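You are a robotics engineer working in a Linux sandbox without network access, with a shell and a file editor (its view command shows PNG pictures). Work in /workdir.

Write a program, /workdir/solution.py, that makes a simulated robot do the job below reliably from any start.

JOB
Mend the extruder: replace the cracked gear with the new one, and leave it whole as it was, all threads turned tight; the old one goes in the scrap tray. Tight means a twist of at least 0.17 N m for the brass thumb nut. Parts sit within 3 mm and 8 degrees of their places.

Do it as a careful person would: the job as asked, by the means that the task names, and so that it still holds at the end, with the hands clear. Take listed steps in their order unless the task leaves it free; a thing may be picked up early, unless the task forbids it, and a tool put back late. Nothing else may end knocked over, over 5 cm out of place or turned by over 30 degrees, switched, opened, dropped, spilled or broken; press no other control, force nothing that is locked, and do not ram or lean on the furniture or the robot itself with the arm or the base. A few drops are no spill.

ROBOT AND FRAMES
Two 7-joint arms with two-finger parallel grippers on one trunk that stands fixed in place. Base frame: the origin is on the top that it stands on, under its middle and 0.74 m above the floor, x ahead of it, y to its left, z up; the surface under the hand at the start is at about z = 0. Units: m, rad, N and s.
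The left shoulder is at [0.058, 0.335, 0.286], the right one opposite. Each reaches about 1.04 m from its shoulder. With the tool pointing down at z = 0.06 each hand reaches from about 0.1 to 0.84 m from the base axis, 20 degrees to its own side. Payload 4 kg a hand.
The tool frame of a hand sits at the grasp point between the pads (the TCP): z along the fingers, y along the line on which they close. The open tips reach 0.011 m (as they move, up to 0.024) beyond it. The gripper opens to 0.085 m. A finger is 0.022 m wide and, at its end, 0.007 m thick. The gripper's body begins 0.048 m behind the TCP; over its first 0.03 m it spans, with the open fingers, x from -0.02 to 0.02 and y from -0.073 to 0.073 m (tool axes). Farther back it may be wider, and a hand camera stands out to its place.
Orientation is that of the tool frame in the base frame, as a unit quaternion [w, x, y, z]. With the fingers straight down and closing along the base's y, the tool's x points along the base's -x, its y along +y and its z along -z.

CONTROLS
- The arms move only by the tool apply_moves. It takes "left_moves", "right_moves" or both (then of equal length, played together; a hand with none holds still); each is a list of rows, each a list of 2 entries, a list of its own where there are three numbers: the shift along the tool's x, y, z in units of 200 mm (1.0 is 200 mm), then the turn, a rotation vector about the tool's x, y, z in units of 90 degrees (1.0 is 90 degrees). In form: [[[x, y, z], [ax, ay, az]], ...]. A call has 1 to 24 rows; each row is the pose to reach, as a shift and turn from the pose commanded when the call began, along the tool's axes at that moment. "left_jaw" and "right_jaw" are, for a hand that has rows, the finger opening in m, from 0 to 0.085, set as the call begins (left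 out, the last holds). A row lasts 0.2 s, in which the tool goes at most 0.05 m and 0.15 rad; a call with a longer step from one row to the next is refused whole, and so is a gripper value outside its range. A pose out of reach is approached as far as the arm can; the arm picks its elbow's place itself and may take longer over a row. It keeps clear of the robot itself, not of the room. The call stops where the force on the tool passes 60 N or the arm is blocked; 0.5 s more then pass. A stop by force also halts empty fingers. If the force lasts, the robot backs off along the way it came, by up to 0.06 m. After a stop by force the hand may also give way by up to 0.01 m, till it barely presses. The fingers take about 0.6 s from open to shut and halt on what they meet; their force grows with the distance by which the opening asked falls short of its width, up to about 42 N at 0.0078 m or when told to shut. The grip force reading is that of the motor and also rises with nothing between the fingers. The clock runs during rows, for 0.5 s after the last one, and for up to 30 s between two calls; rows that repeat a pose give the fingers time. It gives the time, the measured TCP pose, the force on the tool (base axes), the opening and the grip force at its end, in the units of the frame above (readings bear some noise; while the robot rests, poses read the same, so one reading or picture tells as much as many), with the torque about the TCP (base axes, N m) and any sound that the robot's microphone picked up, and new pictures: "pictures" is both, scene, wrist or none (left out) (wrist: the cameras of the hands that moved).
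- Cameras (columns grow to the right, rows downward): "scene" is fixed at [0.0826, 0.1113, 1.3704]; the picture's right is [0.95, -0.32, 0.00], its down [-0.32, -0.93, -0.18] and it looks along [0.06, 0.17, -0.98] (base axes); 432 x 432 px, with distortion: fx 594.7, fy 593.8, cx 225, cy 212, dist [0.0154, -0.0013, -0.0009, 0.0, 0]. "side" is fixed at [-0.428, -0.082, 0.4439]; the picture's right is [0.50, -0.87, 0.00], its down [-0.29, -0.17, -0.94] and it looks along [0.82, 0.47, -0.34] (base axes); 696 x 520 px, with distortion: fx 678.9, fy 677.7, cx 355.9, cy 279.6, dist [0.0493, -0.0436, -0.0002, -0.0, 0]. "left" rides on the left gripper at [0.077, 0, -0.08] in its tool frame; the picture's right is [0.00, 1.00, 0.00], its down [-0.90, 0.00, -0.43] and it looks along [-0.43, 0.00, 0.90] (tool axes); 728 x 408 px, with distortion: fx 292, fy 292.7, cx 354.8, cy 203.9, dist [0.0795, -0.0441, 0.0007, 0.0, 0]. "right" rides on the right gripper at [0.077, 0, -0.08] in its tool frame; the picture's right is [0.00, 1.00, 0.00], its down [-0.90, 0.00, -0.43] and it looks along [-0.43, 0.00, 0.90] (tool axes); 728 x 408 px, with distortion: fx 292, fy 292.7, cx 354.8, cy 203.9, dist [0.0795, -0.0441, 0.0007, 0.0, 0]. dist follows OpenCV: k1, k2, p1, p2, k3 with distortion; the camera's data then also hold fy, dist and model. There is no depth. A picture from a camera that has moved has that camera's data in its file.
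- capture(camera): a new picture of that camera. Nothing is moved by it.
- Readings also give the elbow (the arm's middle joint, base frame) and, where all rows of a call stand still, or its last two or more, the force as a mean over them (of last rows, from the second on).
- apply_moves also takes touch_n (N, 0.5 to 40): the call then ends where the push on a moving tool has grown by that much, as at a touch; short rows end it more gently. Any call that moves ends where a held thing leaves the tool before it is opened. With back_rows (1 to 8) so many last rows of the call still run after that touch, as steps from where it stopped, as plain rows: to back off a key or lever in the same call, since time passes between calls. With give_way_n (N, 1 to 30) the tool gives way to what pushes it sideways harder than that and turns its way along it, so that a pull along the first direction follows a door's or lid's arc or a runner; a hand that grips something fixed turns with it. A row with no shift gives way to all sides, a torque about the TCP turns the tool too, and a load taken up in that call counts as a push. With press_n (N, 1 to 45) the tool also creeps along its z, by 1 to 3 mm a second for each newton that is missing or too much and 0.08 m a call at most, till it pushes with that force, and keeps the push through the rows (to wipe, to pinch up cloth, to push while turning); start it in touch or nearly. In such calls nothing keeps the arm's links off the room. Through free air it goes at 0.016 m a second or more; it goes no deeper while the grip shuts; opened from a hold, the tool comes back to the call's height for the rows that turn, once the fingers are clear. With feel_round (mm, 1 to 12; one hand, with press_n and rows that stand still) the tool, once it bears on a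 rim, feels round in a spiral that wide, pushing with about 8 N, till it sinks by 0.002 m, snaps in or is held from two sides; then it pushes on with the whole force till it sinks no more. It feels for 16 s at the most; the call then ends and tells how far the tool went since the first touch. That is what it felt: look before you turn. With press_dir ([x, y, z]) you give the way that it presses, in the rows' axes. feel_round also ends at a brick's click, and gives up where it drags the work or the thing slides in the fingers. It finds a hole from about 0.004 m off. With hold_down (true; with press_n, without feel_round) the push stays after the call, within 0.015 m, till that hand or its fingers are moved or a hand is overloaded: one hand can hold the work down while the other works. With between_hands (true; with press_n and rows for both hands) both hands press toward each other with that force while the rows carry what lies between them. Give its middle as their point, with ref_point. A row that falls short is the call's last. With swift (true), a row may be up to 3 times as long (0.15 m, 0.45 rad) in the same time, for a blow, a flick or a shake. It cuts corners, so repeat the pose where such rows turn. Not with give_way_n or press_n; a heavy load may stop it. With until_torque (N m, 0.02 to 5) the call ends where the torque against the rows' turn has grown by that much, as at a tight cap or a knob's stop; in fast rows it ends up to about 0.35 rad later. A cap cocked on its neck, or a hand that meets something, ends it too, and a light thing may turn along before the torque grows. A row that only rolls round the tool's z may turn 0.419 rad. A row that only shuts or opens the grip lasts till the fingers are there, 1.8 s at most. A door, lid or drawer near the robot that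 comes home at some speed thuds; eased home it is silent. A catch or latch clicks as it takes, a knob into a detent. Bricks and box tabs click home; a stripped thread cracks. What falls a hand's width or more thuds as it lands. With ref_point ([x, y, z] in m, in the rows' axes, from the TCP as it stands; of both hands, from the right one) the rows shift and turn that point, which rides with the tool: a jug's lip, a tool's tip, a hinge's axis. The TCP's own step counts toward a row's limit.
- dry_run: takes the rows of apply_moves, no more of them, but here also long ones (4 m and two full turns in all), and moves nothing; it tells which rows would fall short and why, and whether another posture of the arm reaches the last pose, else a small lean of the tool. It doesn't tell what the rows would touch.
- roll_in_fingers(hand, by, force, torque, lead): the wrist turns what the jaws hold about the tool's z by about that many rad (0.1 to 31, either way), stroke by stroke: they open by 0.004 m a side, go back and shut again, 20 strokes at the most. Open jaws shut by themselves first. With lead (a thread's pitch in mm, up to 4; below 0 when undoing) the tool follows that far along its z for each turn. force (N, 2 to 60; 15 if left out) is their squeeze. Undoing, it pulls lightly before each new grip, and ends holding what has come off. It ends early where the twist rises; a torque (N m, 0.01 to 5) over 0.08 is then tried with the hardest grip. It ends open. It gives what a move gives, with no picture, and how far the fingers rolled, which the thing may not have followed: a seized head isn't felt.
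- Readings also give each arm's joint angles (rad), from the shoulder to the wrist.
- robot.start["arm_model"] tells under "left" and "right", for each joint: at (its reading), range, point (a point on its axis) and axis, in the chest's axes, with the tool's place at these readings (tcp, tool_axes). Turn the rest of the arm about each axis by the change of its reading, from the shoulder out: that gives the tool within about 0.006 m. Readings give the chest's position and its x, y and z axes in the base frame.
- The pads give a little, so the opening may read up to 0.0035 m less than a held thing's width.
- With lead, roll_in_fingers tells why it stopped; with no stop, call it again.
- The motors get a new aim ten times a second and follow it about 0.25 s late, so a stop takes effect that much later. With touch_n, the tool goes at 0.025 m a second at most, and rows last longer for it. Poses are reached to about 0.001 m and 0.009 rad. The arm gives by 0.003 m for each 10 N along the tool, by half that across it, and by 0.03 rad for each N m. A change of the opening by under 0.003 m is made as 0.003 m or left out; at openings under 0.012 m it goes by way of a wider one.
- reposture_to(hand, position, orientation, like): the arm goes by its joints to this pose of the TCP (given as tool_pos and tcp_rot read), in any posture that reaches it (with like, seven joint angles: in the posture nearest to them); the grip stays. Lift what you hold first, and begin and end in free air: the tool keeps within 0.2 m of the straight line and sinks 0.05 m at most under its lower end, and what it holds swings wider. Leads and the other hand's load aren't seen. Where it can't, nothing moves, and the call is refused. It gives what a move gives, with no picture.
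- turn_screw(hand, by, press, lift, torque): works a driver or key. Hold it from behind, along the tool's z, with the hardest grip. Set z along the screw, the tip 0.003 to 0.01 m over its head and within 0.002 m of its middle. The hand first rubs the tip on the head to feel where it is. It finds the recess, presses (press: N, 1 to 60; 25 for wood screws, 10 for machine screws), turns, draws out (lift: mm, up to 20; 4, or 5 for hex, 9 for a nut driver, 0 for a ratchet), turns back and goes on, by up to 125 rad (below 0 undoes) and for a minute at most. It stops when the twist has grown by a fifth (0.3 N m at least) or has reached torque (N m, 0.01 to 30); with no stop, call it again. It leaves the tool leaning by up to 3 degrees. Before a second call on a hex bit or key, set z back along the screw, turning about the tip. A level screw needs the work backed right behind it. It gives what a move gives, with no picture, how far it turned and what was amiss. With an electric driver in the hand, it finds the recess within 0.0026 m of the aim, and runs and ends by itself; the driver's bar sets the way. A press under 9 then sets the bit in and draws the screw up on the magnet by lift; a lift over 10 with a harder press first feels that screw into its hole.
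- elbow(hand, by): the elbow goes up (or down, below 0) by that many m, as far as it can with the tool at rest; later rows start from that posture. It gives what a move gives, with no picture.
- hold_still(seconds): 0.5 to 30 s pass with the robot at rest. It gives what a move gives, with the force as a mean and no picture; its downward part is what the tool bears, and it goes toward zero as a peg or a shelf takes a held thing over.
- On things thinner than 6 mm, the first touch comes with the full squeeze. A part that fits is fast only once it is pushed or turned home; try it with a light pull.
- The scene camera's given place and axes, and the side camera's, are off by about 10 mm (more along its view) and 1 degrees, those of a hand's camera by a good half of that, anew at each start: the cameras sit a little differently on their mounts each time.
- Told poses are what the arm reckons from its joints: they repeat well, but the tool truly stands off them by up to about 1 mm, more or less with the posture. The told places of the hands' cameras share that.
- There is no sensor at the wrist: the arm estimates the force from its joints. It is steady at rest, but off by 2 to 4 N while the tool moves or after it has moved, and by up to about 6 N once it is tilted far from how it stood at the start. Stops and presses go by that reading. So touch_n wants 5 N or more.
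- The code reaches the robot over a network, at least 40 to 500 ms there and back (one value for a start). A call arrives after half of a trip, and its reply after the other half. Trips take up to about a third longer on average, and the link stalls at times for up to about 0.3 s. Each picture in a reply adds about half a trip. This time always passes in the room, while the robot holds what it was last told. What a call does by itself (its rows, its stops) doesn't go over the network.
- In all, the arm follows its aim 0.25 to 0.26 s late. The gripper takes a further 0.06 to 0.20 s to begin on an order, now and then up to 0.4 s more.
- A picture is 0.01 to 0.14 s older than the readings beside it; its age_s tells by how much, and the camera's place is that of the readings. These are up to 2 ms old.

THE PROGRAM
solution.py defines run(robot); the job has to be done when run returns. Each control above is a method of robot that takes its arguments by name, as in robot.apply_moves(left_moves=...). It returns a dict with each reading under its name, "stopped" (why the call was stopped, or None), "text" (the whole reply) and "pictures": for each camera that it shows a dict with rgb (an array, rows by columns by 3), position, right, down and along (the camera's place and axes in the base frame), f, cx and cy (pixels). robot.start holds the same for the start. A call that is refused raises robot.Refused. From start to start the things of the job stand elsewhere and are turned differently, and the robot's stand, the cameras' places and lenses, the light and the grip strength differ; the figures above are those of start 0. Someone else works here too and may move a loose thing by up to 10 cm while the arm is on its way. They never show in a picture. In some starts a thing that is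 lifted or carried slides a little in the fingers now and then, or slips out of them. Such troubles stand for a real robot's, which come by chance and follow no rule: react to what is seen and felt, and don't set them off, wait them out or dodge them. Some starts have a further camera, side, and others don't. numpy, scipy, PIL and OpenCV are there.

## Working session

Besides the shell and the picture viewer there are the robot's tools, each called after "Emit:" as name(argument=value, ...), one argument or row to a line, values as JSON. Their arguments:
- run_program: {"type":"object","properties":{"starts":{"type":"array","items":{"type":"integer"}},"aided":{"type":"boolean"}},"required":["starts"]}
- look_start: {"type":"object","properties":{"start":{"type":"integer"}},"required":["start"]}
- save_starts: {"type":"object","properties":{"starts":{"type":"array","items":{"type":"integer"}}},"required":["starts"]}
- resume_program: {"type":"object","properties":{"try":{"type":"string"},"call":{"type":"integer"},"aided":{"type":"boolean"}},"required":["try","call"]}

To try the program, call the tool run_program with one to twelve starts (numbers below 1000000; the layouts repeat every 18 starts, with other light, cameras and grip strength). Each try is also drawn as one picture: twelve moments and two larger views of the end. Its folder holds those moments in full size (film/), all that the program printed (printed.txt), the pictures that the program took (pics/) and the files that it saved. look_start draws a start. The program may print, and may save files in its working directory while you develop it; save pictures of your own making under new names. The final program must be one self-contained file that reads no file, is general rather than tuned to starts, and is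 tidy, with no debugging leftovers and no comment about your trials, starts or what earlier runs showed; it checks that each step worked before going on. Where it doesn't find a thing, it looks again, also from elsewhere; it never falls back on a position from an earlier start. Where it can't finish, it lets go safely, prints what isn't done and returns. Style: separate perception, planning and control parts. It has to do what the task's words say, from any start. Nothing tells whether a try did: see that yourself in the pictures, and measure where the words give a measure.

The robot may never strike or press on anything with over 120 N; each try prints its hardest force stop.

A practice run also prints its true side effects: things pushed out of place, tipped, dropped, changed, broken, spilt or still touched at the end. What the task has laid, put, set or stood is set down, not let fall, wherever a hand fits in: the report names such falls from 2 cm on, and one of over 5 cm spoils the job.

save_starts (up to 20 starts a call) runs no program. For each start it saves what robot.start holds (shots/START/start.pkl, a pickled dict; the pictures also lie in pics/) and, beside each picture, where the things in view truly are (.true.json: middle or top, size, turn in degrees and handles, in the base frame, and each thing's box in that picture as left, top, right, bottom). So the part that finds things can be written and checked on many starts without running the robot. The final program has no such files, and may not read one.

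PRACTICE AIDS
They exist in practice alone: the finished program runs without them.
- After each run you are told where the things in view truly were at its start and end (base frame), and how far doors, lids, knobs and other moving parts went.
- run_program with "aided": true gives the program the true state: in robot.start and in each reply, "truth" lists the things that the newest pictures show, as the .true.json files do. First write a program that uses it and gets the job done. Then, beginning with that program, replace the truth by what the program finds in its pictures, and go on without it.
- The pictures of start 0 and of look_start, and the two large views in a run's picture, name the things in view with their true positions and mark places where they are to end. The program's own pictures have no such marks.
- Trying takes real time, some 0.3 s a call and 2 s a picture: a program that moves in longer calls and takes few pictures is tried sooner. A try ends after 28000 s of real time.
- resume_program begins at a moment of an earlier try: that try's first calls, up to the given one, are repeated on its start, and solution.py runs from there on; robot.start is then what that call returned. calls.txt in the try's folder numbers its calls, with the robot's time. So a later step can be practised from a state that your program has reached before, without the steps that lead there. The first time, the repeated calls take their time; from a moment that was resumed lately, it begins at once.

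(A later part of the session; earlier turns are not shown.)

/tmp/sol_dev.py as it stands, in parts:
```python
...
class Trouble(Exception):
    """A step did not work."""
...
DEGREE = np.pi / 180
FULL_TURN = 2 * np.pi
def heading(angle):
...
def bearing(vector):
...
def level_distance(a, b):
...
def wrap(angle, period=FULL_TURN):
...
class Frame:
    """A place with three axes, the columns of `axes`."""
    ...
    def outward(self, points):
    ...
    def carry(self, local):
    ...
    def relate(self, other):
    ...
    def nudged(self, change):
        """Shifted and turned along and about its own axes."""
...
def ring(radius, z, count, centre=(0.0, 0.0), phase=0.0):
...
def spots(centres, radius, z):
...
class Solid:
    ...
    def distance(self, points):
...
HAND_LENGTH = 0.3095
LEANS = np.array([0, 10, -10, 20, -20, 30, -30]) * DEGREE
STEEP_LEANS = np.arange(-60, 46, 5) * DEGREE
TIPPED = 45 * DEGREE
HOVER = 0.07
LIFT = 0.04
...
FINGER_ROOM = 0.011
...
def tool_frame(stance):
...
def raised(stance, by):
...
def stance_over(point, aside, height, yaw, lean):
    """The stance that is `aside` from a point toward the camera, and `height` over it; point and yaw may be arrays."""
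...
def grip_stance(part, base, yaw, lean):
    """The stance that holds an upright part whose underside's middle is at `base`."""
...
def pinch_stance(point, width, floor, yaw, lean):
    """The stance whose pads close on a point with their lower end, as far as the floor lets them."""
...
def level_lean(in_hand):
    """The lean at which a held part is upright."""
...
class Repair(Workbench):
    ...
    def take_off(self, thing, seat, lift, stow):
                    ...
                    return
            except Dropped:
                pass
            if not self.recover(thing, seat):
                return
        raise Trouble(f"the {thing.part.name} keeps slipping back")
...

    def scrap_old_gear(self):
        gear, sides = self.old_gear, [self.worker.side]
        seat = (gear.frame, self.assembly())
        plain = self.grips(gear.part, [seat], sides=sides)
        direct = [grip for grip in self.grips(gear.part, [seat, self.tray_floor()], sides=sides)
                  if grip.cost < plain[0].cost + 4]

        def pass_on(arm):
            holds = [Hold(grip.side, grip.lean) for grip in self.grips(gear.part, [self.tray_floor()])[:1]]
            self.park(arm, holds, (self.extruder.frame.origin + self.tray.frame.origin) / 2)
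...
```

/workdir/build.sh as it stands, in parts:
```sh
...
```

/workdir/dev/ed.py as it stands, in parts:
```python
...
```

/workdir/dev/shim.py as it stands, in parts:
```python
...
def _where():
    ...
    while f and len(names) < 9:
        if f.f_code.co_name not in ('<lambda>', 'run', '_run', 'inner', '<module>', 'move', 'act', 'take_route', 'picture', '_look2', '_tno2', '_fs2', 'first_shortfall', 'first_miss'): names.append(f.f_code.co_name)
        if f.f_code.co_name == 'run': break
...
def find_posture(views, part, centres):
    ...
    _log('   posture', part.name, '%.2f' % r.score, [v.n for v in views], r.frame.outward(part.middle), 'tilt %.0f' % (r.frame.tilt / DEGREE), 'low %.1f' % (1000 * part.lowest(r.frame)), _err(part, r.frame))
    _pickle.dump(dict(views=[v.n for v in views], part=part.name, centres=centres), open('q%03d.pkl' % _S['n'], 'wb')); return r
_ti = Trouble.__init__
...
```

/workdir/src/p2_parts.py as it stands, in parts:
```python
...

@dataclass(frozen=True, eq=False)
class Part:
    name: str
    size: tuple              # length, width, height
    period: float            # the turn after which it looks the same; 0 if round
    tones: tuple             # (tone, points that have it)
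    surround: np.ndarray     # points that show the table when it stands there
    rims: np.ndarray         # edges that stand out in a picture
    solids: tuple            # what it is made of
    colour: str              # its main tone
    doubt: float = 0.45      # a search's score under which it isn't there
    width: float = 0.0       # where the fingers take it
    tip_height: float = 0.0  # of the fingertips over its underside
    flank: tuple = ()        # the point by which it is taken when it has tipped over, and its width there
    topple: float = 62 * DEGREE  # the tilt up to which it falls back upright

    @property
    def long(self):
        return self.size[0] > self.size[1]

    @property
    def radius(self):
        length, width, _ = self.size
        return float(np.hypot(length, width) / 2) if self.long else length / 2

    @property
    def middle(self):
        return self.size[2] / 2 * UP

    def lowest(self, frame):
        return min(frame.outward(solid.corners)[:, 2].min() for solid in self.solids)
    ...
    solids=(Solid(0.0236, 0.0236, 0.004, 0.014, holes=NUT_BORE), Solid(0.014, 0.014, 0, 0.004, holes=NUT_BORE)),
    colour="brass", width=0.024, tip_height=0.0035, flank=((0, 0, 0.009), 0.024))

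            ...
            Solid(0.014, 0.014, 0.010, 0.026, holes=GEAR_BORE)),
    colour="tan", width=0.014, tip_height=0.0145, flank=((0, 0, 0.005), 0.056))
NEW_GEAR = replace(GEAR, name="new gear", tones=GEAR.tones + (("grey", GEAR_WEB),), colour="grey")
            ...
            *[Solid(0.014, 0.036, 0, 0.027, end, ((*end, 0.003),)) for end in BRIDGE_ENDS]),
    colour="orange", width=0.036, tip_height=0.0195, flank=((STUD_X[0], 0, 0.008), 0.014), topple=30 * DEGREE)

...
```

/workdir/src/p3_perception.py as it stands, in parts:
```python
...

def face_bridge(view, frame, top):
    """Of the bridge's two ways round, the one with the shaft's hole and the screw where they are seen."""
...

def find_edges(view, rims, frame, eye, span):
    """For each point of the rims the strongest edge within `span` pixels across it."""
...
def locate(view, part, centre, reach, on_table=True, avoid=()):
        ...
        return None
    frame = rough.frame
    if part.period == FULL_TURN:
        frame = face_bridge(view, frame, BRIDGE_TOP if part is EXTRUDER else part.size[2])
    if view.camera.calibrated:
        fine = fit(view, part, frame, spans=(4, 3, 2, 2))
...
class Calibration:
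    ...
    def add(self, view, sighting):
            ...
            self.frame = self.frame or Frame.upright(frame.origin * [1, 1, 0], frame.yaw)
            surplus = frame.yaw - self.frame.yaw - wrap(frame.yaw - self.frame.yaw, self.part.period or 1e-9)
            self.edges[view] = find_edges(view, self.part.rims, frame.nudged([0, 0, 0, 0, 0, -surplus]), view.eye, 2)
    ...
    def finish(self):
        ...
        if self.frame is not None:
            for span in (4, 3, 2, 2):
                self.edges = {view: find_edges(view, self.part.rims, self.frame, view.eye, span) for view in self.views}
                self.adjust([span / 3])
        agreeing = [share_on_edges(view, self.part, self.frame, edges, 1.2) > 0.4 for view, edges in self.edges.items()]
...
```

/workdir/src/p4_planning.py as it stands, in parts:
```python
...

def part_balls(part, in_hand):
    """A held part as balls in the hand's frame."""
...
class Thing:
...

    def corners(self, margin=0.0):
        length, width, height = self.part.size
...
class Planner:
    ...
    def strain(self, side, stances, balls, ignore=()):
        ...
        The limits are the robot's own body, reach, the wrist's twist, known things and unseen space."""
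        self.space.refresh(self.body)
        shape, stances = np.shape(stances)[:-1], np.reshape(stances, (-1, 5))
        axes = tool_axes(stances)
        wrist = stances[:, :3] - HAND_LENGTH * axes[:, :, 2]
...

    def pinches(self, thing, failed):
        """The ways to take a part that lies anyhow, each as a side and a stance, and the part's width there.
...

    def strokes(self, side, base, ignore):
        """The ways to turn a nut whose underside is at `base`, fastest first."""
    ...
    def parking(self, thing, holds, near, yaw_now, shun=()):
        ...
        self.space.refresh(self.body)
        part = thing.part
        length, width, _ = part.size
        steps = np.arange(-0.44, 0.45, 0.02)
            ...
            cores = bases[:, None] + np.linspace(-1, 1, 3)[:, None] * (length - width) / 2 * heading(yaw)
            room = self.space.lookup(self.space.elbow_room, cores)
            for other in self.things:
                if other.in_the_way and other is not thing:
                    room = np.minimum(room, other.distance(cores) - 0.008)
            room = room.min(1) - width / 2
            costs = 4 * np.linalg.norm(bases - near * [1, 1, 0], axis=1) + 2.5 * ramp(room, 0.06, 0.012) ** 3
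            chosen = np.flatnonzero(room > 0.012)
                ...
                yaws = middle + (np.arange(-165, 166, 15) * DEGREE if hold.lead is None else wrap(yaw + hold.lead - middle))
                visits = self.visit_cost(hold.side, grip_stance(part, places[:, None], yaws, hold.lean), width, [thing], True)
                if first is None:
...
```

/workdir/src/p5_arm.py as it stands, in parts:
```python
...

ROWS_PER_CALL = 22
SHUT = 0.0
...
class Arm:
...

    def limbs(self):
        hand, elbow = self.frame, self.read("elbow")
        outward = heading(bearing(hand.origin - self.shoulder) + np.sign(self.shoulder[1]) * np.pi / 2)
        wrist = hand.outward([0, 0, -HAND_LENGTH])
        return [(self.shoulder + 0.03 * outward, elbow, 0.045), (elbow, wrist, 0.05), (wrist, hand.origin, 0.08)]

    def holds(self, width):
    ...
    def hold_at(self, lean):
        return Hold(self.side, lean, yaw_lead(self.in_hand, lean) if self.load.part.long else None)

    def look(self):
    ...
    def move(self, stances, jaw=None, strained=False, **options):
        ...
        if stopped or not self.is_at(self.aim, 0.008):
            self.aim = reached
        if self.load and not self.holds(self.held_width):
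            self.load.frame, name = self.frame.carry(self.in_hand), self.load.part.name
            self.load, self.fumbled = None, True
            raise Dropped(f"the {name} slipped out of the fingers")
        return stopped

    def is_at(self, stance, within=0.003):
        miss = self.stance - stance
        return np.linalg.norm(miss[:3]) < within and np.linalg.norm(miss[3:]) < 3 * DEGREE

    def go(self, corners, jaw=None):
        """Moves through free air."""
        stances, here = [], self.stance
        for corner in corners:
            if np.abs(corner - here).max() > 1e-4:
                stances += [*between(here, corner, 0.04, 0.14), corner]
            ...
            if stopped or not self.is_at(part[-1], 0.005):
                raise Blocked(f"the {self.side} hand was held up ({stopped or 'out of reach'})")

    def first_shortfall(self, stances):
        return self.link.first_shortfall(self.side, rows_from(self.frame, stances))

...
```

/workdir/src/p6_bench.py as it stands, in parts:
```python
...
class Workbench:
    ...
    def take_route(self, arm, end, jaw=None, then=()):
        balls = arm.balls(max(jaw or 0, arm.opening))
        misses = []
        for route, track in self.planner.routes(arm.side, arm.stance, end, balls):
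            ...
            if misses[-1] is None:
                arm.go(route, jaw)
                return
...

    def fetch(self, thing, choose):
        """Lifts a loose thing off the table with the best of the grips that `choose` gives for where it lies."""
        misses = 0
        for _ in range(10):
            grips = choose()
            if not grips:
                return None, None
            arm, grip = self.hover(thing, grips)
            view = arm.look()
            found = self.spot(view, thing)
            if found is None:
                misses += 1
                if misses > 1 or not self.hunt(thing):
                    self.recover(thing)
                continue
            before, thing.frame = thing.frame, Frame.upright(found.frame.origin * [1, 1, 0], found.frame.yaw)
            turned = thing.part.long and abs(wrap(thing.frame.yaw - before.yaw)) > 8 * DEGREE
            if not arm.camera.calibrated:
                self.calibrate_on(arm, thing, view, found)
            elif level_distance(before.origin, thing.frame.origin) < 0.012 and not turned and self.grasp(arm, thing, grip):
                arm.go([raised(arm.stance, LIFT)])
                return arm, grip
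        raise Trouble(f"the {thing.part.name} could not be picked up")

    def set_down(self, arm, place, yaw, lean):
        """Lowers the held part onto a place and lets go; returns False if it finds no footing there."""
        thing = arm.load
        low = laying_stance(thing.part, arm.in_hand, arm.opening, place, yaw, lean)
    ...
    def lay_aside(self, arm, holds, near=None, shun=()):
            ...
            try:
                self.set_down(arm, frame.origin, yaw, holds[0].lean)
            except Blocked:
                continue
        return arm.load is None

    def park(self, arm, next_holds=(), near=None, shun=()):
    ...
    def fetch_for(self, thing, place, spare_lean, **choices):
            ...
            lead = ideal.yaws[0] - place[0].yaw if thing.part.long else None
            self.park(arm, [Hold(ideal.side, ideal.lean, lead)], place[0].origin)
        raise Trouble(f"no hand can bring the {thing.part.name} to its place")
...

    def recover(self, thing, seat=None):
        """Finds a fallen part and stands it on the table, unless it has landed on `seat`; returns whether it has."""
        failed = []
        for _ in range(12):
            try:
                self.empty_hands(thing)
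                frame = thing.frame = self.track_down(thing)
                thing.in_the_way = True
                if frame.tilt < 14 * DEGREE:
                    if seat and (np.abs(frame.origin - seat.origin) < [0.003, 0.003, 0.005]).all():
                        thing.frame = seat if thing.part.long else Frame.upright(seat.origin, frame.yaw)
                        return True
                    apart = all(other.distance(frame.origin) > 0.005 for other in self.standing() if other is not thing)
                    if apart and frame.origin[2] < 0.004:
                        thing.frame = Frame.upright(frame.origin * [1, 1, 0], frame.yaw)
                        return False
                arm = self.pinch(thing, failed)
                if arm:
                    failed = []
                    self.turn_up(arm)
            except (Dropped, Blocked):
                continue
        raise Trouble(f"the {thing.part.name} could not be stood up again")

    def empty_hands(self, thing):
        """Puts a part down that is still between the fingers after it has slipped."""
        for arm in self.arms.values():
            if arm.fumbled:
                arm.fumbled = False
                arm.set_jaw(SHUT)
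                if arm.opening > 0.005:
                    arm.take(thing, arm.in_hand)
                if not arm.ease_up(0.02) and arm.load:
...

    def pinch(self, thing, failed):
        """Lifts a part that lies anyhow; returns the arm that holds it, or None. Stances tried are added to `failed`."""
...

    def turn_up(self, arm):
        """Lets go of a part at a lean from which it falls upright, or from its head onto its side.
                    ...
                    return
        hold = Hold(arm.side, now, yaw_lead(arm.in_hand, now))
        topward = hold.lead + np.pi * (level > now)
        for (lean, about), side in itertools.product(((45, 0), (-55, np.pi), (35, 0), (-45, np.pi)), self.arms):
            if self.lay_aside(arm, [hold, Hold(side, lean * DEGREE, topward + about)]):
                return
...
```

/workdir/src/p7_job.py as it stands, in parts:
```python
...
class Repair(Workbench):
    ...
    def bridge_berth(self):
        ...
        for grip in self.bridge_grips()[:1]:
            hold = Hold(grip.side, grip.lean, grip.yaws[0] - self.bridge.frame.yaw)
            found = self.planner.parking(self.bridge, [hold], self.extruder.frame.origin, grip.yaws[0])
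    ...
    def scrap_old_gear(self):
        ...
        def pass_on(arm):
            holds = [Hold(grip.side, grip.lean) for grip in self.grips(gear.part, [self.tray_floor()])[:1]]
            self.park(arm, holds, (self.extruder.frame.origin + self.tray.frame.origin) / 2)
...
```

```bash
cd /workdir
python - <<'E'
import sys; sys.path.insert(0,'dev')
from ed import *
# calibration facing
F(3).span('def face_bridge(','def find_edges','''def face_bridge(views, part, frame):
    """Of the bridge's two ways round, the one with the shaft's hole and the screw where they are seen."""
    if part.period < FULL_TURN:
        return frame
    marks = spots([(SHAFT_X, 0), (SCREW_X, 0)], 0.0015, BRIDGE_TOP if part is EXTRUDER else part.size[2])[None, :, :3]
    ways = [frame, frame.nudged([0, 0, 0, 0, 0, np.pi])]
    return min(ways, key=lambda way: sum(view.tone("orange", view.sample(way.outward(marks))[0]).sum() for view in views))


''').sub('''    frame = rough.frame
    if part.period == FULL_TURN:
        frame = face_bridge(view, frame, BRIDGE_TOP if part is EXTRUDER else part.size[2])
''','''    frame = face_bridge([view], part, rough.frame)
''').sub('''wrap(frame.yaw - self.frame.yaw, self.part.period or 1e-9)''','''wrap(frame.yaw - self.frame.yaw, min(self.part.period, np.pi) or 1e-9)''').sub('''            for span in (4, 3, 2, 2):
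                self.edges = {view''','''            for span in (4, 3, 2, 2):
                self.frame = face_bridge(self.views, self.part, self.frame)
                self.edges = {view''')
E
cat > dev/t18.py <<'E'
from mod import *
# replay calibrations of a run
run=sys.argv[1]
import re
log=open('/workdir/runs/%s/log.txt'%run).read()
groups=[[int(x) for x in re.findall(r'#(\d+) capture right',g)] for g in log.split('calibrate ')[:-1]]
for ns in groups:
    ns=ns[-7:]
    cam=Camera(); cal=Calibration(cam,EXTRUDER); c=None
    for n in ns:
        v,d=saved(run,n); cam.wood=d['wood']; v.camera=cam
        t=[t for t in d['truth'] if t['name']=='idler bridge']
        if c is None: T=t[0]; c=np.r_[T['centre'][:2],0]
        s=locate(v,EXTRUDER,c,0.035); cal.add(v,s); c=cal.frame.origin
        print(n,s and (round(s.score,2),round(wrap(s.frame.yaw-T['yaw']*DEGREE)/DEGREE)),end=' ')
    print(cal.finish(),cal.frame.origin[:2]-T['centre'][:2],wrap(cal.frame.yaw-T['yaw']*DEGREE)/DEGREE,cam.mount*1000)
E
cd dev && python t18.py 025_start4; python t18.py 025_start1
```

```text
9 (np.float64(0.67), 0) 13 (np.float64(0.75), 0) 16 (np.float64(0.69), 0) 19 (np.float64(0.6), 0) 22 (np.float64(0.66), 0) 25 (np.float64(0.54), 0) 28 (np.float64(0.68), 0) True [ 0.0007 -0.0008] 0.16960474755591964 [  4.3031   0.4277 -13.8983  -6.028    3.3887  -1.0633]
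32 (np.float64(0.65), 0) 36 (np.float64(0.69), 0) 39 (np.float64(0.67), 0) 42 (np.float64(0.59), 0) 45 (np.float64(0.66), 0) 48 None 51 (np.float64(0.6), 0) True [ 0.0006 -0.0007] 0.38295679123028836 [  4.236    0.3951 -13.7948  -6.4632   3.9017  -4.9099]
55 (np.float64(0.5), -180) 59 (np.float64(0.71), 0) 62 (np.float64(0.56), -180) 65 (np.float64(0.69), 0) 68 (np.float64(0.7), 0) 71 (np.float64(0.61), 0) 74 (np.float64(0.53), 0) True [ 0.0009 -0.0009] 0.1224215390302786 [  4.1412   0.7221 -13.8437  -5.3252   4.2188  -0.0201]
9 (np.float64(0.67), 0) 13 (np.float64(0.7), 0) 16 (np.float64(0.65), 0) 19 None 22 (np.float64(0.63), 0) 25 None 28 (np.float64(0.49), 0) True [-0.0005 -0.0001] 0.10333557425563623 [-2.4621  2.0401 -8.1984  1.3548  6.7047 -1.4574]
```

```bash
cd /workdir && python - <<'E'
import sys; sys.path.insert(0,'dev')
from ed import *
F(2).sub('''    flank: tuple = ()        # the point by which it is taken when it has tipped over, and its width there
''','''    flanks: tuple = ()       # the points by which it can be taken when it has tipped over, and its width there
''').sub('''flank=((0, 0, 0.009), 0.024))''','''flanks=([(0, 0, 0.009)], 0.024))''').sub('''flank=((0, 0, 0.005), 0.056))''','''flanks=([(0, 0, 0.005)], 0.056))''').sub('''tip_height=0.0195, flank=((STUD_X[0], 0, 0.008), 0.014), topple''','''tip_height=0.0195, flanks=([(x, 0, 0.008) for x in STUD_X], 0.014),
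    topple''').sub('''    def lowest(self, frame):''','''    @property
    def handles(self):
        """The points by which it can be taken when it is about upright, and its width there."""
        return [(x, 0, self.tip_height + 0.012) for x in ((0, -0.025, 0.025, -0.05, 0.05) if self.long else (0,))], self.width

    def lowest(self, frame):''')

F(4).sub('''def part_balls(part, in_hand):''','''def finger_balls(opening):
    """The hand as balls, with the fingers' ends in finer detail."""
    ends = [(x * (0.011 - radius), side * (opening / 2 + radius), fingertip(opening) - back, radius)
            for back, radius in ((0.0035, 0.0035), (0.011, 0.004), (0.02, 0.005)) for x in (-1, 0, 1) for side in (-1, 1)]
    balls = hand_balls(opening)
    return np.vstack([balls[balls[:, 2] < 0], ends])


def part_balls(part, in_hand):''').span('''@dataclass
class Hold:''','''@dataclass
class Stroke:''','''@dataclass
class Hold:
    """How a hand holds a part: by `stance`, if the part stands at the origin and the hand's yaw is 0.

    `lead` is the hand's yaw less the part's, or None if that is free."""
    side: str
    stance: np.ndarray
    lead: float = None

    @staticmethod
    def plain(side, part, lean, lead=None):
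        return Hold(side, grip_stance(part, np.zeros(3), 0.0, lean), lead)

    def at(self, bases, yaws):
        x, y, z, _, lean = self.stance
        sideways = y * np.stack([-np.sin(yaws), np.cos(yaws), 0 * yaws], -1)
        return stance_over(bases + sideways, x, z, yaws, lean)


@dataclass
class Pinch:
    """A way to get at a part that lies anyhow. It is `tight` if a finger may meet something else."""
    side: str
    stance: np.ndarray
    width: float
    cost: float
    tight: bool


''').span('''    def pinches(self''','''    def strokes(self''','''    def approaches(self, thing, side, stances, width, failed):
        """Yields as pinches those stances at a thing that the arm can take; they cost more if like a `failed` one."""
        balls = finger_balls(width and width + FINGER_ROOM)
        tight = self.strain(side, stances, balls, [thing])[:, 3] > 1.05
        costs = np.max([self.cost(side, raised(stances, lift), balls, [thing]) for lift in (0, HOVER)], 0)
        for stance, cost, squeezed in zip(stances, costs, tight):
            again = sum(passes(stance[None], other) for other in failed)
            if cost < BARRED:
                yield Pinch(side, stance, width, cost + stance[4] ** 2 + 2 * again + 4 * squeezed, squeezed)

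    def pinches(self, thing, failed):
        """The ways to take a part that lies anyhow. Those come first that can turn it farthest toward upright."""
        part, frame = thing.part, thing.frame
        points, width = part.flanks if frame.tilt > TIPPED else part.handles
        goal, found = max(frame.tilt - np.pi / 2, 20 * DEGREE), []
        for side, point in itertools.product(self.shoulders, points):
            place = frame.outward(point)
            yaws = self.yaws_along(side, place, pointing(part, frame))
            stances = np.vstack([pinch_stance(place, width, max(part.lowest(frame), 0), yaws, lean) for lean in STEEP_LEANS])
            for pinch in self.approaches(thing, side, stances, width, failed):
                level = level_lean(tool_frame(pinch.stance).relate(frame))
                tilt = abs(level - np.clip(level, STEEP_LEANS[0], STEEP_LEANS[-1]))
                pinch.cost += 4 * max(tilt - goal, 0) + 20 * abs(point[0])
                found.append(pinch)
        return sorted(found, key=lambda pinch: pinch.cost)

    def drags(self, thing, failed):
        """The ways to set the shut fingers on a part on the table, each with the shift that gives it more room."""
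        self.space.refresh(self.body)
        solid = thing.part.solids[0]
        top = np.r_[thing.frame.outward(solid.corners.mean(0))[:2], thing.corners()[:, 2].max()]
        shifts = ring(0.04, 0, 16)[:, :3]
        rooms = [sum(self.room(thing, thing.footprint() + share * shift).mean() for share in (0.3, 1)) for shift in shifts]
        found = []
        for side, k in itertools.product(self.shoulders, np.argsort(rooms)[-3:]):
            stances = np.vstack([pinch_stance(top, 0, top[2], self.yaws(side, top), lean) for lean in LEANS])
            for pinch in self.approaches(thing, side, stances, 0, failed):
                pinch.cost -= 100 * rooms[k]
                found.append((pinch, shifts[k]))
        return sorted(found, key=lambda entry: entry[0].cost)

    def room(self, thing, points):
        """How far points on the table are from all that is not bare table or this thing."""
        self.space.refresh(self.body)
        others = [other.distance(points) - 0.008 for other in self.things if other.in_the_way and other is not thing]
        return np.min([self.space.lookup(self.space.elbow_room, points), *others], 0)

''').sub('''        self.space.refresh(self.body)
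        solid = thing''','''        solid = thing''').sub('''        self.space.refresh(self.body)
        part = thing.part
        length''','''        part = thing.part
        length''').sub('''            room = self.space.lookup(self.space.elbow_room, cores)
            for other in self.things:
                if other.in_the_way and other is not thing:
                    room = np.minimum(room, other.distance(cores) - 0.008)
            room = room.min(1) - width / 2
''','''            room = self.room(thing, cores).min(1) - width / 2
''').sub('''grip_stance(part, places[:, None], yaws, hold.lean), width''','''hold.at(places[:, None], yaws), width''').sub('''    def corners(self, margin=0.0):''','''    def footprint(self):
        return self.frame.outward(np.vstack([solid.corners for solid in self.part.solids])) * [1, 1, 0]

    def corners(self, margin=0.0):''')

F(5).sub('''        return Hold(self.side, lean, yaw_lead(self.in_hand, lean) if self.load.part.long else None)
''','''        part = self.load.part
        stance = laying_stance(part, self.in_hand, self.opening, np.zeros(3), 0.0, lean)
        return Hold(self.side, stance, yaw_lead(self.in_hand, lean) if part.long else None)
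''').sub('''    def limbs(self):
        hand, elbow = self.frame, self.read("elbow")
        outward = heading(bearing(hand.origin - self.shoulder) + np.sign(self.shoulder[1]) * np.pi / 2)
        wrist = hand.outward([0, 0, -HAND_LENGTH])
        return [(self.shoulder + 0.03 * outward, elbow, 0.045), (elbow, wrist, 0.05), (wrist, hand.origin, 0.08)]
''','''    @property
    def wrist(self):
        return self.frame.outward([0, 0, -HAND_LENGTH])

    @property
    def outward(self):
        return heading(bearing(self.wrist - self.shoulder) + np.sign(self.shoulder[1]) * np.pi / 2)

    def limbs(self):
        elbow = self.read("elbow")
        return [(self.shoulder + 0.03 * self.outward, elbow, 0.045), (elbow, self.wrist, 0.05),
                (self.wrist, self.frame.origin, 0.08)]
''').sub('''            self.aim = reached
        if self.load and not self.holds(self.held_width):
            self.load.frame, name = self.frame.carry(self.in_hand), self.load.part.name
            self.load, self.fumbled = None, True
            raise Dropped(f"the {name} slipped out of the fingers")
        return stopped
''','''            self.aim = reached
        self.mind_load()
        return stopped

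    def mind_load(self):
        if self.load and not self.holds(self.held_width):
            self.load.frame, name = self.frame.carry(self.in_hand), self.load.part.name
            self.load, self.fumbled = None, True
            raise Dropped(f"the {name} slipped out of the fingers")

    def tuck_elbow(self):
        """Turning the hand swings the elbow aside, where nothing keeps it off the room; this brings it back up."""
        if abs((self.read("elbow") - self.shoulder) @ self.outward) > 0.07:
            self.link.act("elbow", hand=self.side, by=0.3)
            self.mind_load()
''').sub('''    def go(self, corners, jaw=None):
        """Moves through free air."""''','''    def go(self, corners, jaw=None, tucked=False):
        """Moves through free air, with the elbow kept up if `tucked`."""''').sub('''                raise Blocked(f"the {self.side} hand was held up ({stopped or 'out of reach'})")
''','''                raise Blocked(f"the {self.side} hand was held up ({stopped or 'out of reach'})")
            if tucked:
                self.tuck_elbow()
''').sub('ROWS_PER_CALL = 22','ROWS_PER_CALL = 14')

F(6).sub('''        balls = arm.balls(max(jaw or 0, arm.opening))
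        misses = []''','''        balls, misses = arm.balls(max(jaw or 0, arm.opening)), []
        arm.tuck_elbow()''').sub('''arm.go(route, jaw)''','''arm.go(route, jaw, tucked=True)''').sub('''            try:
                self.set_down(arm, frame.origin, yaw, holds[0].lean)
            except Blocked:
                continue
''','''            try:
                self.set_down(arm, frame.origin, yaw, holds[0].stance[4])
            except Blocked:
                if not arm.load:
                    raise
''').sub('''[Hold(ideal.side, ideal.lean, lead)]''','''[Hold.plain(ideal.side, thing.part, ideal.lean, lead)]''').sub('''        hold = Hold(arm.side, now, yaw_lead(arm.in_hand, now))
''','''        hold = replace(arm.hold_at(now), lead=yaw_lead(arm.in_hand, now))
''').sub('''Hold(side, lean * DEGREE, topward + about)''','''Hold.plain(side, part, lean * DEGREE, topward + about)''').span('''    def fetch(self, thing, choose):''','''    def set_down''','''    def fetch(self, thing, choose):
        """Lifts a loose thing off the table with the best of the grips that `choose` gives for where it lies."""
        misses = 0
        for _ in range(12):
            grips = choose()
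            if not grips:
                return None, None
            arm, grip = self.hover(thing, grips)
            view = arm.look()
            found = self.spot(view, thing)
            if found:
                before, thing.frame = thing.frame, Frame.upright(found.frame.origin * [1, 1, 0], found.frame.yaw)
                turned = thing.part.long and abs(wrap(thing.frame.yaw - before.yaw)) > 8 * DEGREE
                if not arm.camera.calibrated:
                    self.calibrate_on(arm, thing, view, found)
                    continue
                if turned or level_distance(before.origin, thing.frame.origin) > 0.012:
                    continue
                if self.grasp(arm, thing, grip):
                    arm.go([raised(arm.stance, LIFT)])
                    return arm, grip
            misses += 1
            if misses > 1 or not (found or self.hunt(thing)):
                self.recover(thing)
        raise Trouble(f"the {thing.part.name} could not be picked up")

''').span('''    def recover(self''','''    def empty_hands''','''    def recover(self, thing, seat=None):
        """Finds a fallen part and stands it on the table, unless it has landed on `seat`; returns whether it has."""
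        part, failed = thing.part, []
        for _ in range(14):
            try:
                self.empty_hands(thing)
                frame = thing.frame = self.track_down(thing)
                thing.in_the_way = True
                upright, on_table = frame.tilt < 14 * DEGREE, part.lowest(frame) < 0.008
                if upright and seat and (np.abs(frame.origin - seat.origin) < [0.003, 0.003, 0.005]).all():
                    thing.frame = seat if part.long else Frame.upright(seat.origin, frame.yaw)
                    return True
                if upright and on_table and self.stands_free(thing):
                    thing.frame = Frame.upright(frame.origin * [1, 1, 0], frame.yaw)
                    return False
                pinches = self.unhindered().pinches(thing, failed)
                if on_table and (not pinches or pinches[0].tight or len(failed) % 3 == 2) and self.drag(thing, failed):
                    continue
                arm = self.pinch(thing, pinches, failed)
                if arm:
                    failed = []
                    self.turn_up(arm)
            except (Dropped, Blocked):
                continue
        raise Trouble(f"the {part.name} could not be stood up again")

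    def stands_free(self, thing):
        gaps = [other.distance(thing.footprint()).min() for other in self.standing() if other is not thing]
        grips = self.unhindered().grips(thing.part, [(thing.frame, [thing])])
        return min(gaps) > 0.02 and bool(grips) and grips[0].cost < 3

''').span('''    def pinch(self, thing, failed):''','''    def turn_up''','''    def approach(self, pinches, failed):
        """Brings a hand over the first of the pinches that it can reach, and returns that; those tried join `failed`."""
        for pinch in [*pinches[:1], *pinches[1:20:3]]:
            failed.append(pinch.stance)
            try:
                jaw = pinch.width and pinch.width + FINGER_ROOM
                self.travel(self.arms[pinch.side], raised(pinch.stance, HOVER), jaw, then=[pinch.stance])
            except Blocked:
                continue
            return pinch
        return None

    def pinch(self, thing, pinches, failed):
        """Lifts a part that lies anyhow; returns the arm that holds it, or None."""
        pinch = self.approach(pinches, failed)
        arm = pinch and self.arms[pinch.side]
        if arm and arm.close_on(pinch.stance, pinch.width, slack=0.004):
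            arm.take(thing, arm.frame.relate(thing.frame))
            if arm.ease_up(HOVER):
                return arm
            arm.release()
            arm.go([raised(pinch.stance, HOVER)])
        return None

    def drag(self, thing, failed):
        """Draws a part on the table into the open under the shut fingertips; returns whether it got at it."""
        pinches, shift = self.unhindered().drags(thing, failed)
        pinch = self.approach(pinches, failed)
        if pinch:
            arm = self.arms[pinch.side]
            if 0 < arm.descend(raised(pinch.stance, -0.03)) < 0.034:
                arm.press([arm.stance] * 2 + [*between(arm.stance, arm.stance + np.r_[shift, 0, 0], 0.005, 1)], 5)
            arm.go([raised(arm.stance, HOVER)])
        return bool(pinch)

''')
F(4).span('''    def drags(self''','''    def room(self''','''    def drags(self, thing, failed):
        """The ways to set the shut fingers on a part on the table, best first, and the shift that gives it most room."""
        part, frame, footprint = thing.part, thing.frame, thing.footprint()
        height = max(frame.outward(solid.corners)[:, 2].max() for solid in part.solids)
        top = np.r_[frame.outward(part.solids[0].corners.mean(0))[:2], height]

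        def room_along(shift):
            rooms = [self.room(thing, footprint + share * shift) for share in (0.3, 1)]
            return sum(room.min() + room.mean() for room in rooms)

        found = []
        for side in self.shoulders:
            stances = np.vstack([pinch_stance(top, 0, height, self.yaws(side, top), lean) for lean in LEANS])
            found += self.approaches(thing, side, stances, 0, failed)
        return sorted(found, key=lambda pinch: pinch.cost), max(ring(0.04, 0, 16)[:, :3], key=room_along)

''')
F(7).sub('''Hold(grip.side, grip.lean, grip.yaws[0] - self.bridge.frame.yaw)''','''Hold.plain(grip.side, BRIDGE, grip.lean, grip.yaws[0] - self.bridge.frame.yaw)''').sub('''[Hold(grip.side, grip.lean) for''','''[Hold.plain(grip.side, GEAR, grip.lean) for''')
E
grep -n "Hold(\|\.lean" src/p6_bench.py | head -30
```

```text
227:            low = grip_stance(thing.part, thing.frame.origin, grip.yaws[0], grip.lean)
240:        low = grip_stance(part, thing.frame.origin, yaw, grip.lean)
322:                    if abs(grip.lean) <= abs(ideal.lean) + spare_lean and grip.cost < ideal.cost + 6]
332:            self.park(arm, [Hold.plain(ideal.side, thing.part, ideal.lean, lead)], place[0].origin)
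```

```bash
cd /workdir && python - <<'E'
import sys; sys.path.insert(0,'dev')
from ed import *
F(6).sub('''if upright and seat and (np.abs(frame.origin - seat.origin) < [0.003, 0.003, 0.005]).all():''','''if upright and seat and level_distance(frame.origin, seat.origin) < 0.004 \\
                        and -0.009 < frame.origin[2] - seat.origin[2] < 0.005:''')
F(7).sub('''                    return
            except Dropped:
                pass
            if not self.recover(thing, seat):''','''                    return
            except (Dropped, Blocked):
                pass
            if not self.recover(thing, seat):''').sub('''    def scrap_old_gear(self):
        gear, sides''','''    def scrap_old_gear(self):
        try:
            self.carry_to_tray()
        except Trouble:
            if not (self.old_gear.in_the_way and self.in_tray(self.old_gear.frame)):
                raise

    def carry_to_tray(self):
        gear, sides''').sub('''                    return
            except Dropped:
                pass
            self.recover(gear)''','''                    return
            except (Dropped, Blocked):
                pass
            self.recover(gear)''')
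E
cat > dev/drop.py <<'E'

# ---- injected drops ----
DROP_P = 0.22
_mv = Arm.move
def _mv2(self, stances, jaw=None, strained=False, **o):
    names = []; f = _sys._getframe(1)
    while f: names.append(f.f_code.co_name); f = f.f_back
    rng = _S.setdefault('rng', np.random.default_rng(int(_time.time() * 1000) % 100000))
    if self.load and names[0] == 'go' and _S.get('drops', 0) < 7 and rng.random() < (0.03 if 'recover' in names else DROP_P):
        k = rng.integers(1, len(stances) + 1); name = self.load.part.name; side = self.side
        here = self.stance if k == 1 else stances[k - 2]
        _mv(self, list(stances[:k - 1]) + [here + rng.uniform(0.5, 1) * (stances[k - 1] - here)], jaw)
        rot = rng.uniform(-1, 1, 3) * [0.3, 0.6, 0] * (rng.random() < 0.6)
        rows = [[[0, 0, -0.1 * min(s * 3, 1) * bool(rot.any())], (rot * s / (np.pi / 2)).tolist()] for s in np.arange(1, 6) / 5]
        if self.link.first_shortfall(side, rows) is not None: rows = [[[0, 0, 0], [0, 0, 0]]]; rot = rot * 0
        back = self.stance
        self.link.act('apply_moves', **{side + '_moves': rows})
        _log('INJECT', name, self.frame.origin, (rot / DEGREE).round())
        for j in (self.held_width + 0.006, 0.0): self.link.act('apply_moves', **{side + '_moves': [[[0, 0, 0], [0, 0, 0]]], side + '_jaw': j})
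        if rot.any(): self.link.act('apply_moves', **{side + '_moves': [[(np.array(r[0]) * s).tolist(), (np.array(r[1]) * s).tolist()] for r in rows_from(self.frame, [back]) for s in np.arange(1, 7) / 6]})
        return _mv(self, [back], 0.0)
    return _mv(self, stances, jaw, strained, **o)
Arm.move = _mv2
E
python - <<'E'
s=open('/workdir/dev/shim.py').read()
s=s.replace("'first_shortfall', 'first_miss')","'first_shortfall', 'first_miss', '_mv2', '_rec2')")
s+='''
_rec = Workbench.recover
def _rec2(self, thing, seat=None):
    n = _S['n']; _S['post'] = []
    try:
        r = _rec(self, thing, seat); _log('VERDICT recovered', thing.part.name, 'from', n, 'on seat' if r else '', *_S['post']); return r
    except Trouble:
        _log('VERDICT LOST', thing.part.name, 'from', n, *_S['post']); raise
Workbench.recover = _rec2
'''
s=s.replace("    _pickle.dump(dict(views=[v.n","    _S.setdefault('post', []).append('%.2f/t%.0f/z%.0f' % (r.score, r.frame.tilt / DEGREE, 1000 * part.lowest(r.frame)))\n    _pickle.dump(dict(views=[v.n")
open('/workdir/dev/shim.py','w').write(s)
s=open('/workdir/dev/drop.py').read().replace("        k = rng.integers","        _S['drops'] = _S.get('drops', 0) + 1\n        k = rng.integers")
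open('/workdir/dev/drop.py','w').write(s)
E
cat > dev/t19.py <<'E'
from mod import *
r=thaw('025_start16',6); P=r.planner; P.limbs={s:[] for s in P.shoulders}
b=r.bridge; b.frame=Frame.upright([0.1816,0.1612,0],-143*DEGREE)
t=time.time(); print(r.stands_free(b))
for p in P.pinches(b,[])[:6]: print(p)
d,s=P.drags(b,[]); print(d[:2],s,time.time()-t)
print(P.parking(b,[Hold.plain('right',BRIDGE,0.0,np.pi)],r.extruder.frame.origin,0.6))
E
cd dev && python t19.py
```

```text
False
Pinch(side='right', stance=array([0.2016, 0.1762, 0.0429, 0.6458, 0.    ]), width=0.036, cost=np.float64(0.5095828924996916), tight=np.False_)
Pinch(side='right', stance=array([0.2029, 0.1773, 0.0437, 0.6458, 0.0873]), width=0.036, cost=np.float64(0.5122705248985036), tight=np.False_)
Pinch(side='right', stance=array([0.2016, 0.1762, 0.0429, 3.7874, 0.    ]), width=0.036, cost=np.float64(0.5137955531093857), tight=np.False_)
Pinch(side='right', stance=array([ 0.2029,  0.1773,  0.0437,  3.7874, -0.0873]), width=0.036, cost=np.float64(0.5244478140887731), tight=np.False_)
Pinch(side='right', stance=array([0.2043, 0.1783, 0.0444, 0.6458, 0.1745]), width=0.036, cost=np.float64(0.5339670207091096), tight=np.False_)
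Pinch(side='right', stance=array([ 0.2002,  0.1752,  0.0437,  0.6458, -0.0873]), width=0.036, cost=np.float64(0.5377172989539035), tight=np.False_)
[Pinch(side='right', stance=array([ 0.1816,  0.1612,  0.0606, -1.0276,  0.    ]), width=0, cost=np.float64(0.0), tight=np.False_), Pinch(side='right', stance=array([ 0.1816,  0.1612,  0.0606, -0.7658,  0.    ]), width=0, cost=np.float64(0.0), tight=np.False_)] [ 0.037  -0.0153  0.    ] 0.29102253913879395
(Frame(origin=array([0.2413, 0.1504, 0.    ]), axes=array([[-0.7071,  0.7071,  0.    ],
       [-0.7071, -0.7071,  0.    ],
       [ 0.    ,  0.    ,  1.    ]])), np.float64(0.7853981633974465))
```

```bash
cd /workdir && ./build.sh dev dev/drop.py
```

```text
2509 solution.py
```

Emit:
run_program(
  starts=[8,10,17,7],
  aided=true,
)

```text
start 8: the program ran to its end; ended at 3152 s after 1548 calls; force stops 0; side effects: none; picture: runs/027_start8/film.png
truly, at the start (base frame, m): gear middle [0.256, 0.318, 0.013], turned -19.0 degrees; idler bridge middle [0.098, 0.187, 0.055], turned -137.0 degrees; brass thumb nut middle [0.139, 0.225, 0.078], turned -137.0 degrees; brass thumb nut middle [0.057, 0.149, 0.078], turned -137.0 degrees; cracked gear middle [0.092, 0.181, 0.052], turned -137.0 degrees; tray top [0.382, 0.477, 0.004], turned -121.0 degrees; leaflet middle [0.384, 0.033, 0.133], turned -133.0 degrees; scrap tray middle [0.382, 0.477, 0.015], turned -121.0 degrees
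truly, at the end (base frame, m): gear middle [0.256, 0.318, 0.013], turned -19.0 degrees; idler bridge middle [0.238, 0.166, 0.017], turned -120.0 degrees; brass thumb nut middle [0.139, 0.067, 0.007], turned -9.0 degrees; brass thumb nut middle [0.318, 0.246, 0.007], turned -42.0 degrees; cracked gear middle [0.399, 0.306, 0.013], turned 101.0 degrees; tray top [0.382, 0.477, 0.004], turned -121.0 degrees; leaflet middle [0.384, 0.033, 0.133], turned -133.0 degrees
(152) INJECT cracked gear [0.3793 0.4534 0.1077] [-13.  -7.  -0.]
(156) TROUBLE Dropped the cracked gear slipped out of the fingers
(259) TROUBLE Blocked the right hand was held up (stopped in row 11 (right hand): the arm was blocked; the commanded pose is now the measured one)
(262) TROUBLE Blocked the right hand was held up (stopped in row 2 (right hand): the arm was blocked; the commanded pose is now the measured one)
(968) TROUBLE Blocked the right hand was held up (stopped in row 10 (right hand): the arm was blocked (upper arm on something outside); the commanded 
(1545) TROUBLE Trouble the cracked gear could not be stood up again
(1545) VERDICT LOST cracked gear from 156 0.67/t4/z2 0.34/t2/z-1 0.42/t63/z3 0.31/t2/z1 0.34/t40/z-2 0.26/t66/z6 0.42/t37/z0 0.36/t3/z-1 0.33/t4/z0 0.
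Stopped while scrapping the cracked gear: the cracked gear could not be stood up again.
Not done: scrapping the cracked gear, fitting the new gear, fitting the bridge, tightening the second nut, tightening the first nut.
(1548) real 4069 s, cpu 803 s, calls 1548, pictures 369

start 10: the program ran to its end; ended at 712 s after 403 calls; force stops 0; side effects: none; picture: runs/027_start10/film.png
truly, at the start (base frame, m): gear middle [0.265, 0.386, 0.013], turned 40.0 degrees; idler bridge middle [0.116, 0.201, 0.055], turned -140.0 degrees; brass thumb nut middle [0.159, 0.236, 0.078], turned -140.0 degrees; brass thumb nut middle [0.073, 0.165, 0.078], turned -140.0 degrees; cracked gear middle [0.109, 0.195, 0.052], turned -140.0 degrees; tray top [0.441, 0.472, 0.004], turned -140.0 degrees; leaflet middle [0.451, 0.075, 0.133], turned -150.0 degrees; scrap tray middle [0.441, 0.472, 0.015], turned -140.0 degrees
truly, at the end (base frame, m): gear middle [0.265, 0.386, 0.013], turned 40.0 degrees; idler bridge middle [0.316, 0.221, 0.017], turned -120.0 degrees; brass thumb nut middle [0.255, 0.28, 0.007], turned -83.0 degrees; brass thumb nut middle [0.135, 0.08, 0.007], turned -50.0 degrees; cracked gear middle [0.128, 0.364, 0.014], turned -138.0 degrees; tray top [0.441, 0.472, 0.004], turned -140.0 degrees; leaflet middle [0.451, 0.075, 0.133], turned -150.0 degrees
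(188) INJECT cracked gear [0.4376 0.3995 0.1801] [ -4. -28.   0.]
(192) TROUBLE Dropped the cracked gear slipped out of the fingers
(401) TROUBLE Trouble the cracked gear could not be stood up again
(401) VERDICT LOST cracked gear from 192 0.50/t174/z-1 0.51/t36/z-1 0.50/t36/z-1 0.51/t33/z1 0.51/t36/z1 0.49/t37/z-1 0.50/t36/z1 0.51/t36/z0 0.50/t35
Stopped while scrapping the cracked gear: the cracked gear could not be stood up again.
Not done: scrapping the cracked gear, fitting the new gear, fitting the bridge, tightening the second nut, tightening the first nut.
(403) real 1026 s, cpu 110 s, calls 403, pictures 84

start 17: the program ran to its end; ended at 2921 s after 1573 calls; force stops 1, the hardest at 60 N; side effects: none; picture: runs/027_start17/film.png
truly, at the start (base frame, m): gear middle [0.218, 0.37, 0.013], turned -134.0 degrees; idler bridge middle [0.13, 0.196, 0.055], turned -141.0 degrees; brass thumb nut middle [0.173, 0.232, 0.078], turned -141.0 degrees; brass thumb nut middle [0.087, 0.16, 0.078], turned -141.0 degrees; cracked gear middle [0.124, 0.191, 0.052], turned -141.0 degrees; tray top [0.543, 0.424, 0.004], turned -159.0 degrees; leaflet middle [0.297, 0.098, 0.133], turned -145.0 degrees; scrap tray middle [0.543, 0.424, 0.015], turned -159.0 degrees
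truly, at the end (base frame, m): gear middle [0.218, 0.37, 0.013], turned -134.0 degrees; idler bridge middle [0.31, 0.437, 0.017], turned 105.0 degrees; brass thumb nut middle [0.009, 0.115, 0.007], turned 11.0 degrees; brass thumb nut middle [0.275, 0.276, 0.007], turned 42.0 degrees; cracked gear middle [0.678, 0.212, 0.013], turned -126.0 degrees; tray top [0.543, 0.424, 0.004], turned -159.0 degrees; leaflet middle [0.383, 0.008, 0.133], turned -170.0 degrees
(113) TROUBLE Blocked the right hand was held up (stopped in row 14 (right hand): the force on the tool passed its limit at 60 N (the readings are fro
(118) INJECT thumb nut [0.2702 0.2364 0.2232] [-7. 24.  0.]
(122) TROUBLE Dropped the thumb nut slipped out of the fingers
(236) TROUBLE Blocked the right hand was held up (out of reach)
(289) TROUBLE Blocked the right hand was held up (out of reach)
(371) VERDICT recovered thumb nut from 122  0.36/t77/z15 0.34/t102/z16 0.54/t19/z-1 0.30/t103/z-2 0.50/t124/z19 0.54/t133/z-0 0.42/t76/z47 0.42/t81/z-
(384) INJECT idler bridge [0.2072 0.0799 0.3585] [ 6. -1. -0.]
(388) TROUBLE Dropped the idler bridge slipped out of the fingers
(492) VERDICT recovered idler bridge from 388  0.59/t4/z-2 0.60/t5/z-2 0.61/t6/z-1 0.62/t2/z-1 0.87/t0/z0
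(512) INJECT cracked gear [0.5568 0.1439 0.1568] [-15. -24.  -0.]
(516) TROUBLE Dropped the cracked gear slipped out of the fingers
(1568) TROUBLE Trouble the cracked gear could not be stood up again
(1568) VERDICT LOST cracked gear from 516 0.27/t2/z0 0.41/t65/z6 0.22/t139/z-1 0.46/t68/z24 0.33/t29/z2 0.37/t68/z0 0.41/t67/z26 0.40/t70/z22 0.26/t3/
Stopped while scrapping the cracked gear: the cracked gear could not be stood up again.
Not done: scrapping the cracked gear, fitting the new gear, fitting the bridge, tightening the second nut, tightening the first nut.
(1573) real 4098 s, cpu 956 s, calls 1573, pictures 337

start 7: the program ran to its end; ended at 1703 s after 764 calls; force stops 0; side effects: none; picture: runs/027_start7/film.png
truly, at the start (base frame, m): gear middle [0.124, 0.066, 0.013], turned 128.0 degrees; idler bridge middle [0.088, 0.19, 0.055], turned 97.0 degrees; brass thumb nut middle [0.094, 0.135, 0.078], turned 97.0 degrees; brass thumb nut middle [0.081, 0.246, 0.078], turned 97.0 degrees; cracked gear middle [0.087, 0.198, 0.052], turned 97.0 degrees; tray top [0.122, -0.196, 0.004], turned 91.0 degrees
truly, at the end (base frame, m): gear middle [0.124, 0.066, 0.013], turned 128.0 degrees; idler bridge middle [0.227, -0.008, 0.017], turned 90.0 degrees; brass thumb nut middle [0.207, 0.249, 0.007], turned -158.0 degrees; brass thumb nut middle [0.222, 0.133, 0.007], turned -117.0 degrees; cracked gear middle [0.268, -0.13, 0.014], turned -59.0 degrees; tray top [0.122, -0.196, 0.004], turned 91.0 degrees; orange t-shirt middle [-0.05, 0.708, 0.002], its own corners (two of the hem, then the upper outer ends) [[0.161, 0.9, 0.002], [0.2, 0.569, 0.002], [-0.135, 0.444, 0.003], [-0.194, 0.945, 0.003]], the middle of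 its top edge [-0.251, 0.684, 0.002], 100% lying open
(172) INJECT thumb nut [0.0855 0.2365 0.1529] [-3.  6.  0.]
(176) TROUBLE Dropped the thumb nut slipped out of the fingers
(243) VERDICT recovered thumb nut from 176  0.16/t16/z22 0.80/t177/z0 0.83/t8/z1
(272) INJECT cracked gear [0.101  0.1654 0.1445] [-0. -0. -0.]
(275) TROUBLE Dropped the cracked gear slipped out of the fingers
(762) TROUBLE Trouble the cracked gear could not be stood up again
(762) VERDICT LOST cracked gear from 275 0.56/t140/z38 0.36/t141/z0 0.40/t46/z-2 0.44/t74/z3 0.36/t36/z2 0.41/t40/z2 0.45/t66/z28 0.44/t73/z27 0.44/t7
Stopped while scrapping the cracked gear: the cracked gear could not be stood up again.
Not done: scrapping the cracked gear, fitting the new gear, fitting the bridge, tightening the second nut, tightening the first nut.
(764) real 2248 s, cpu 325 s, calls 764, pictures 141
```

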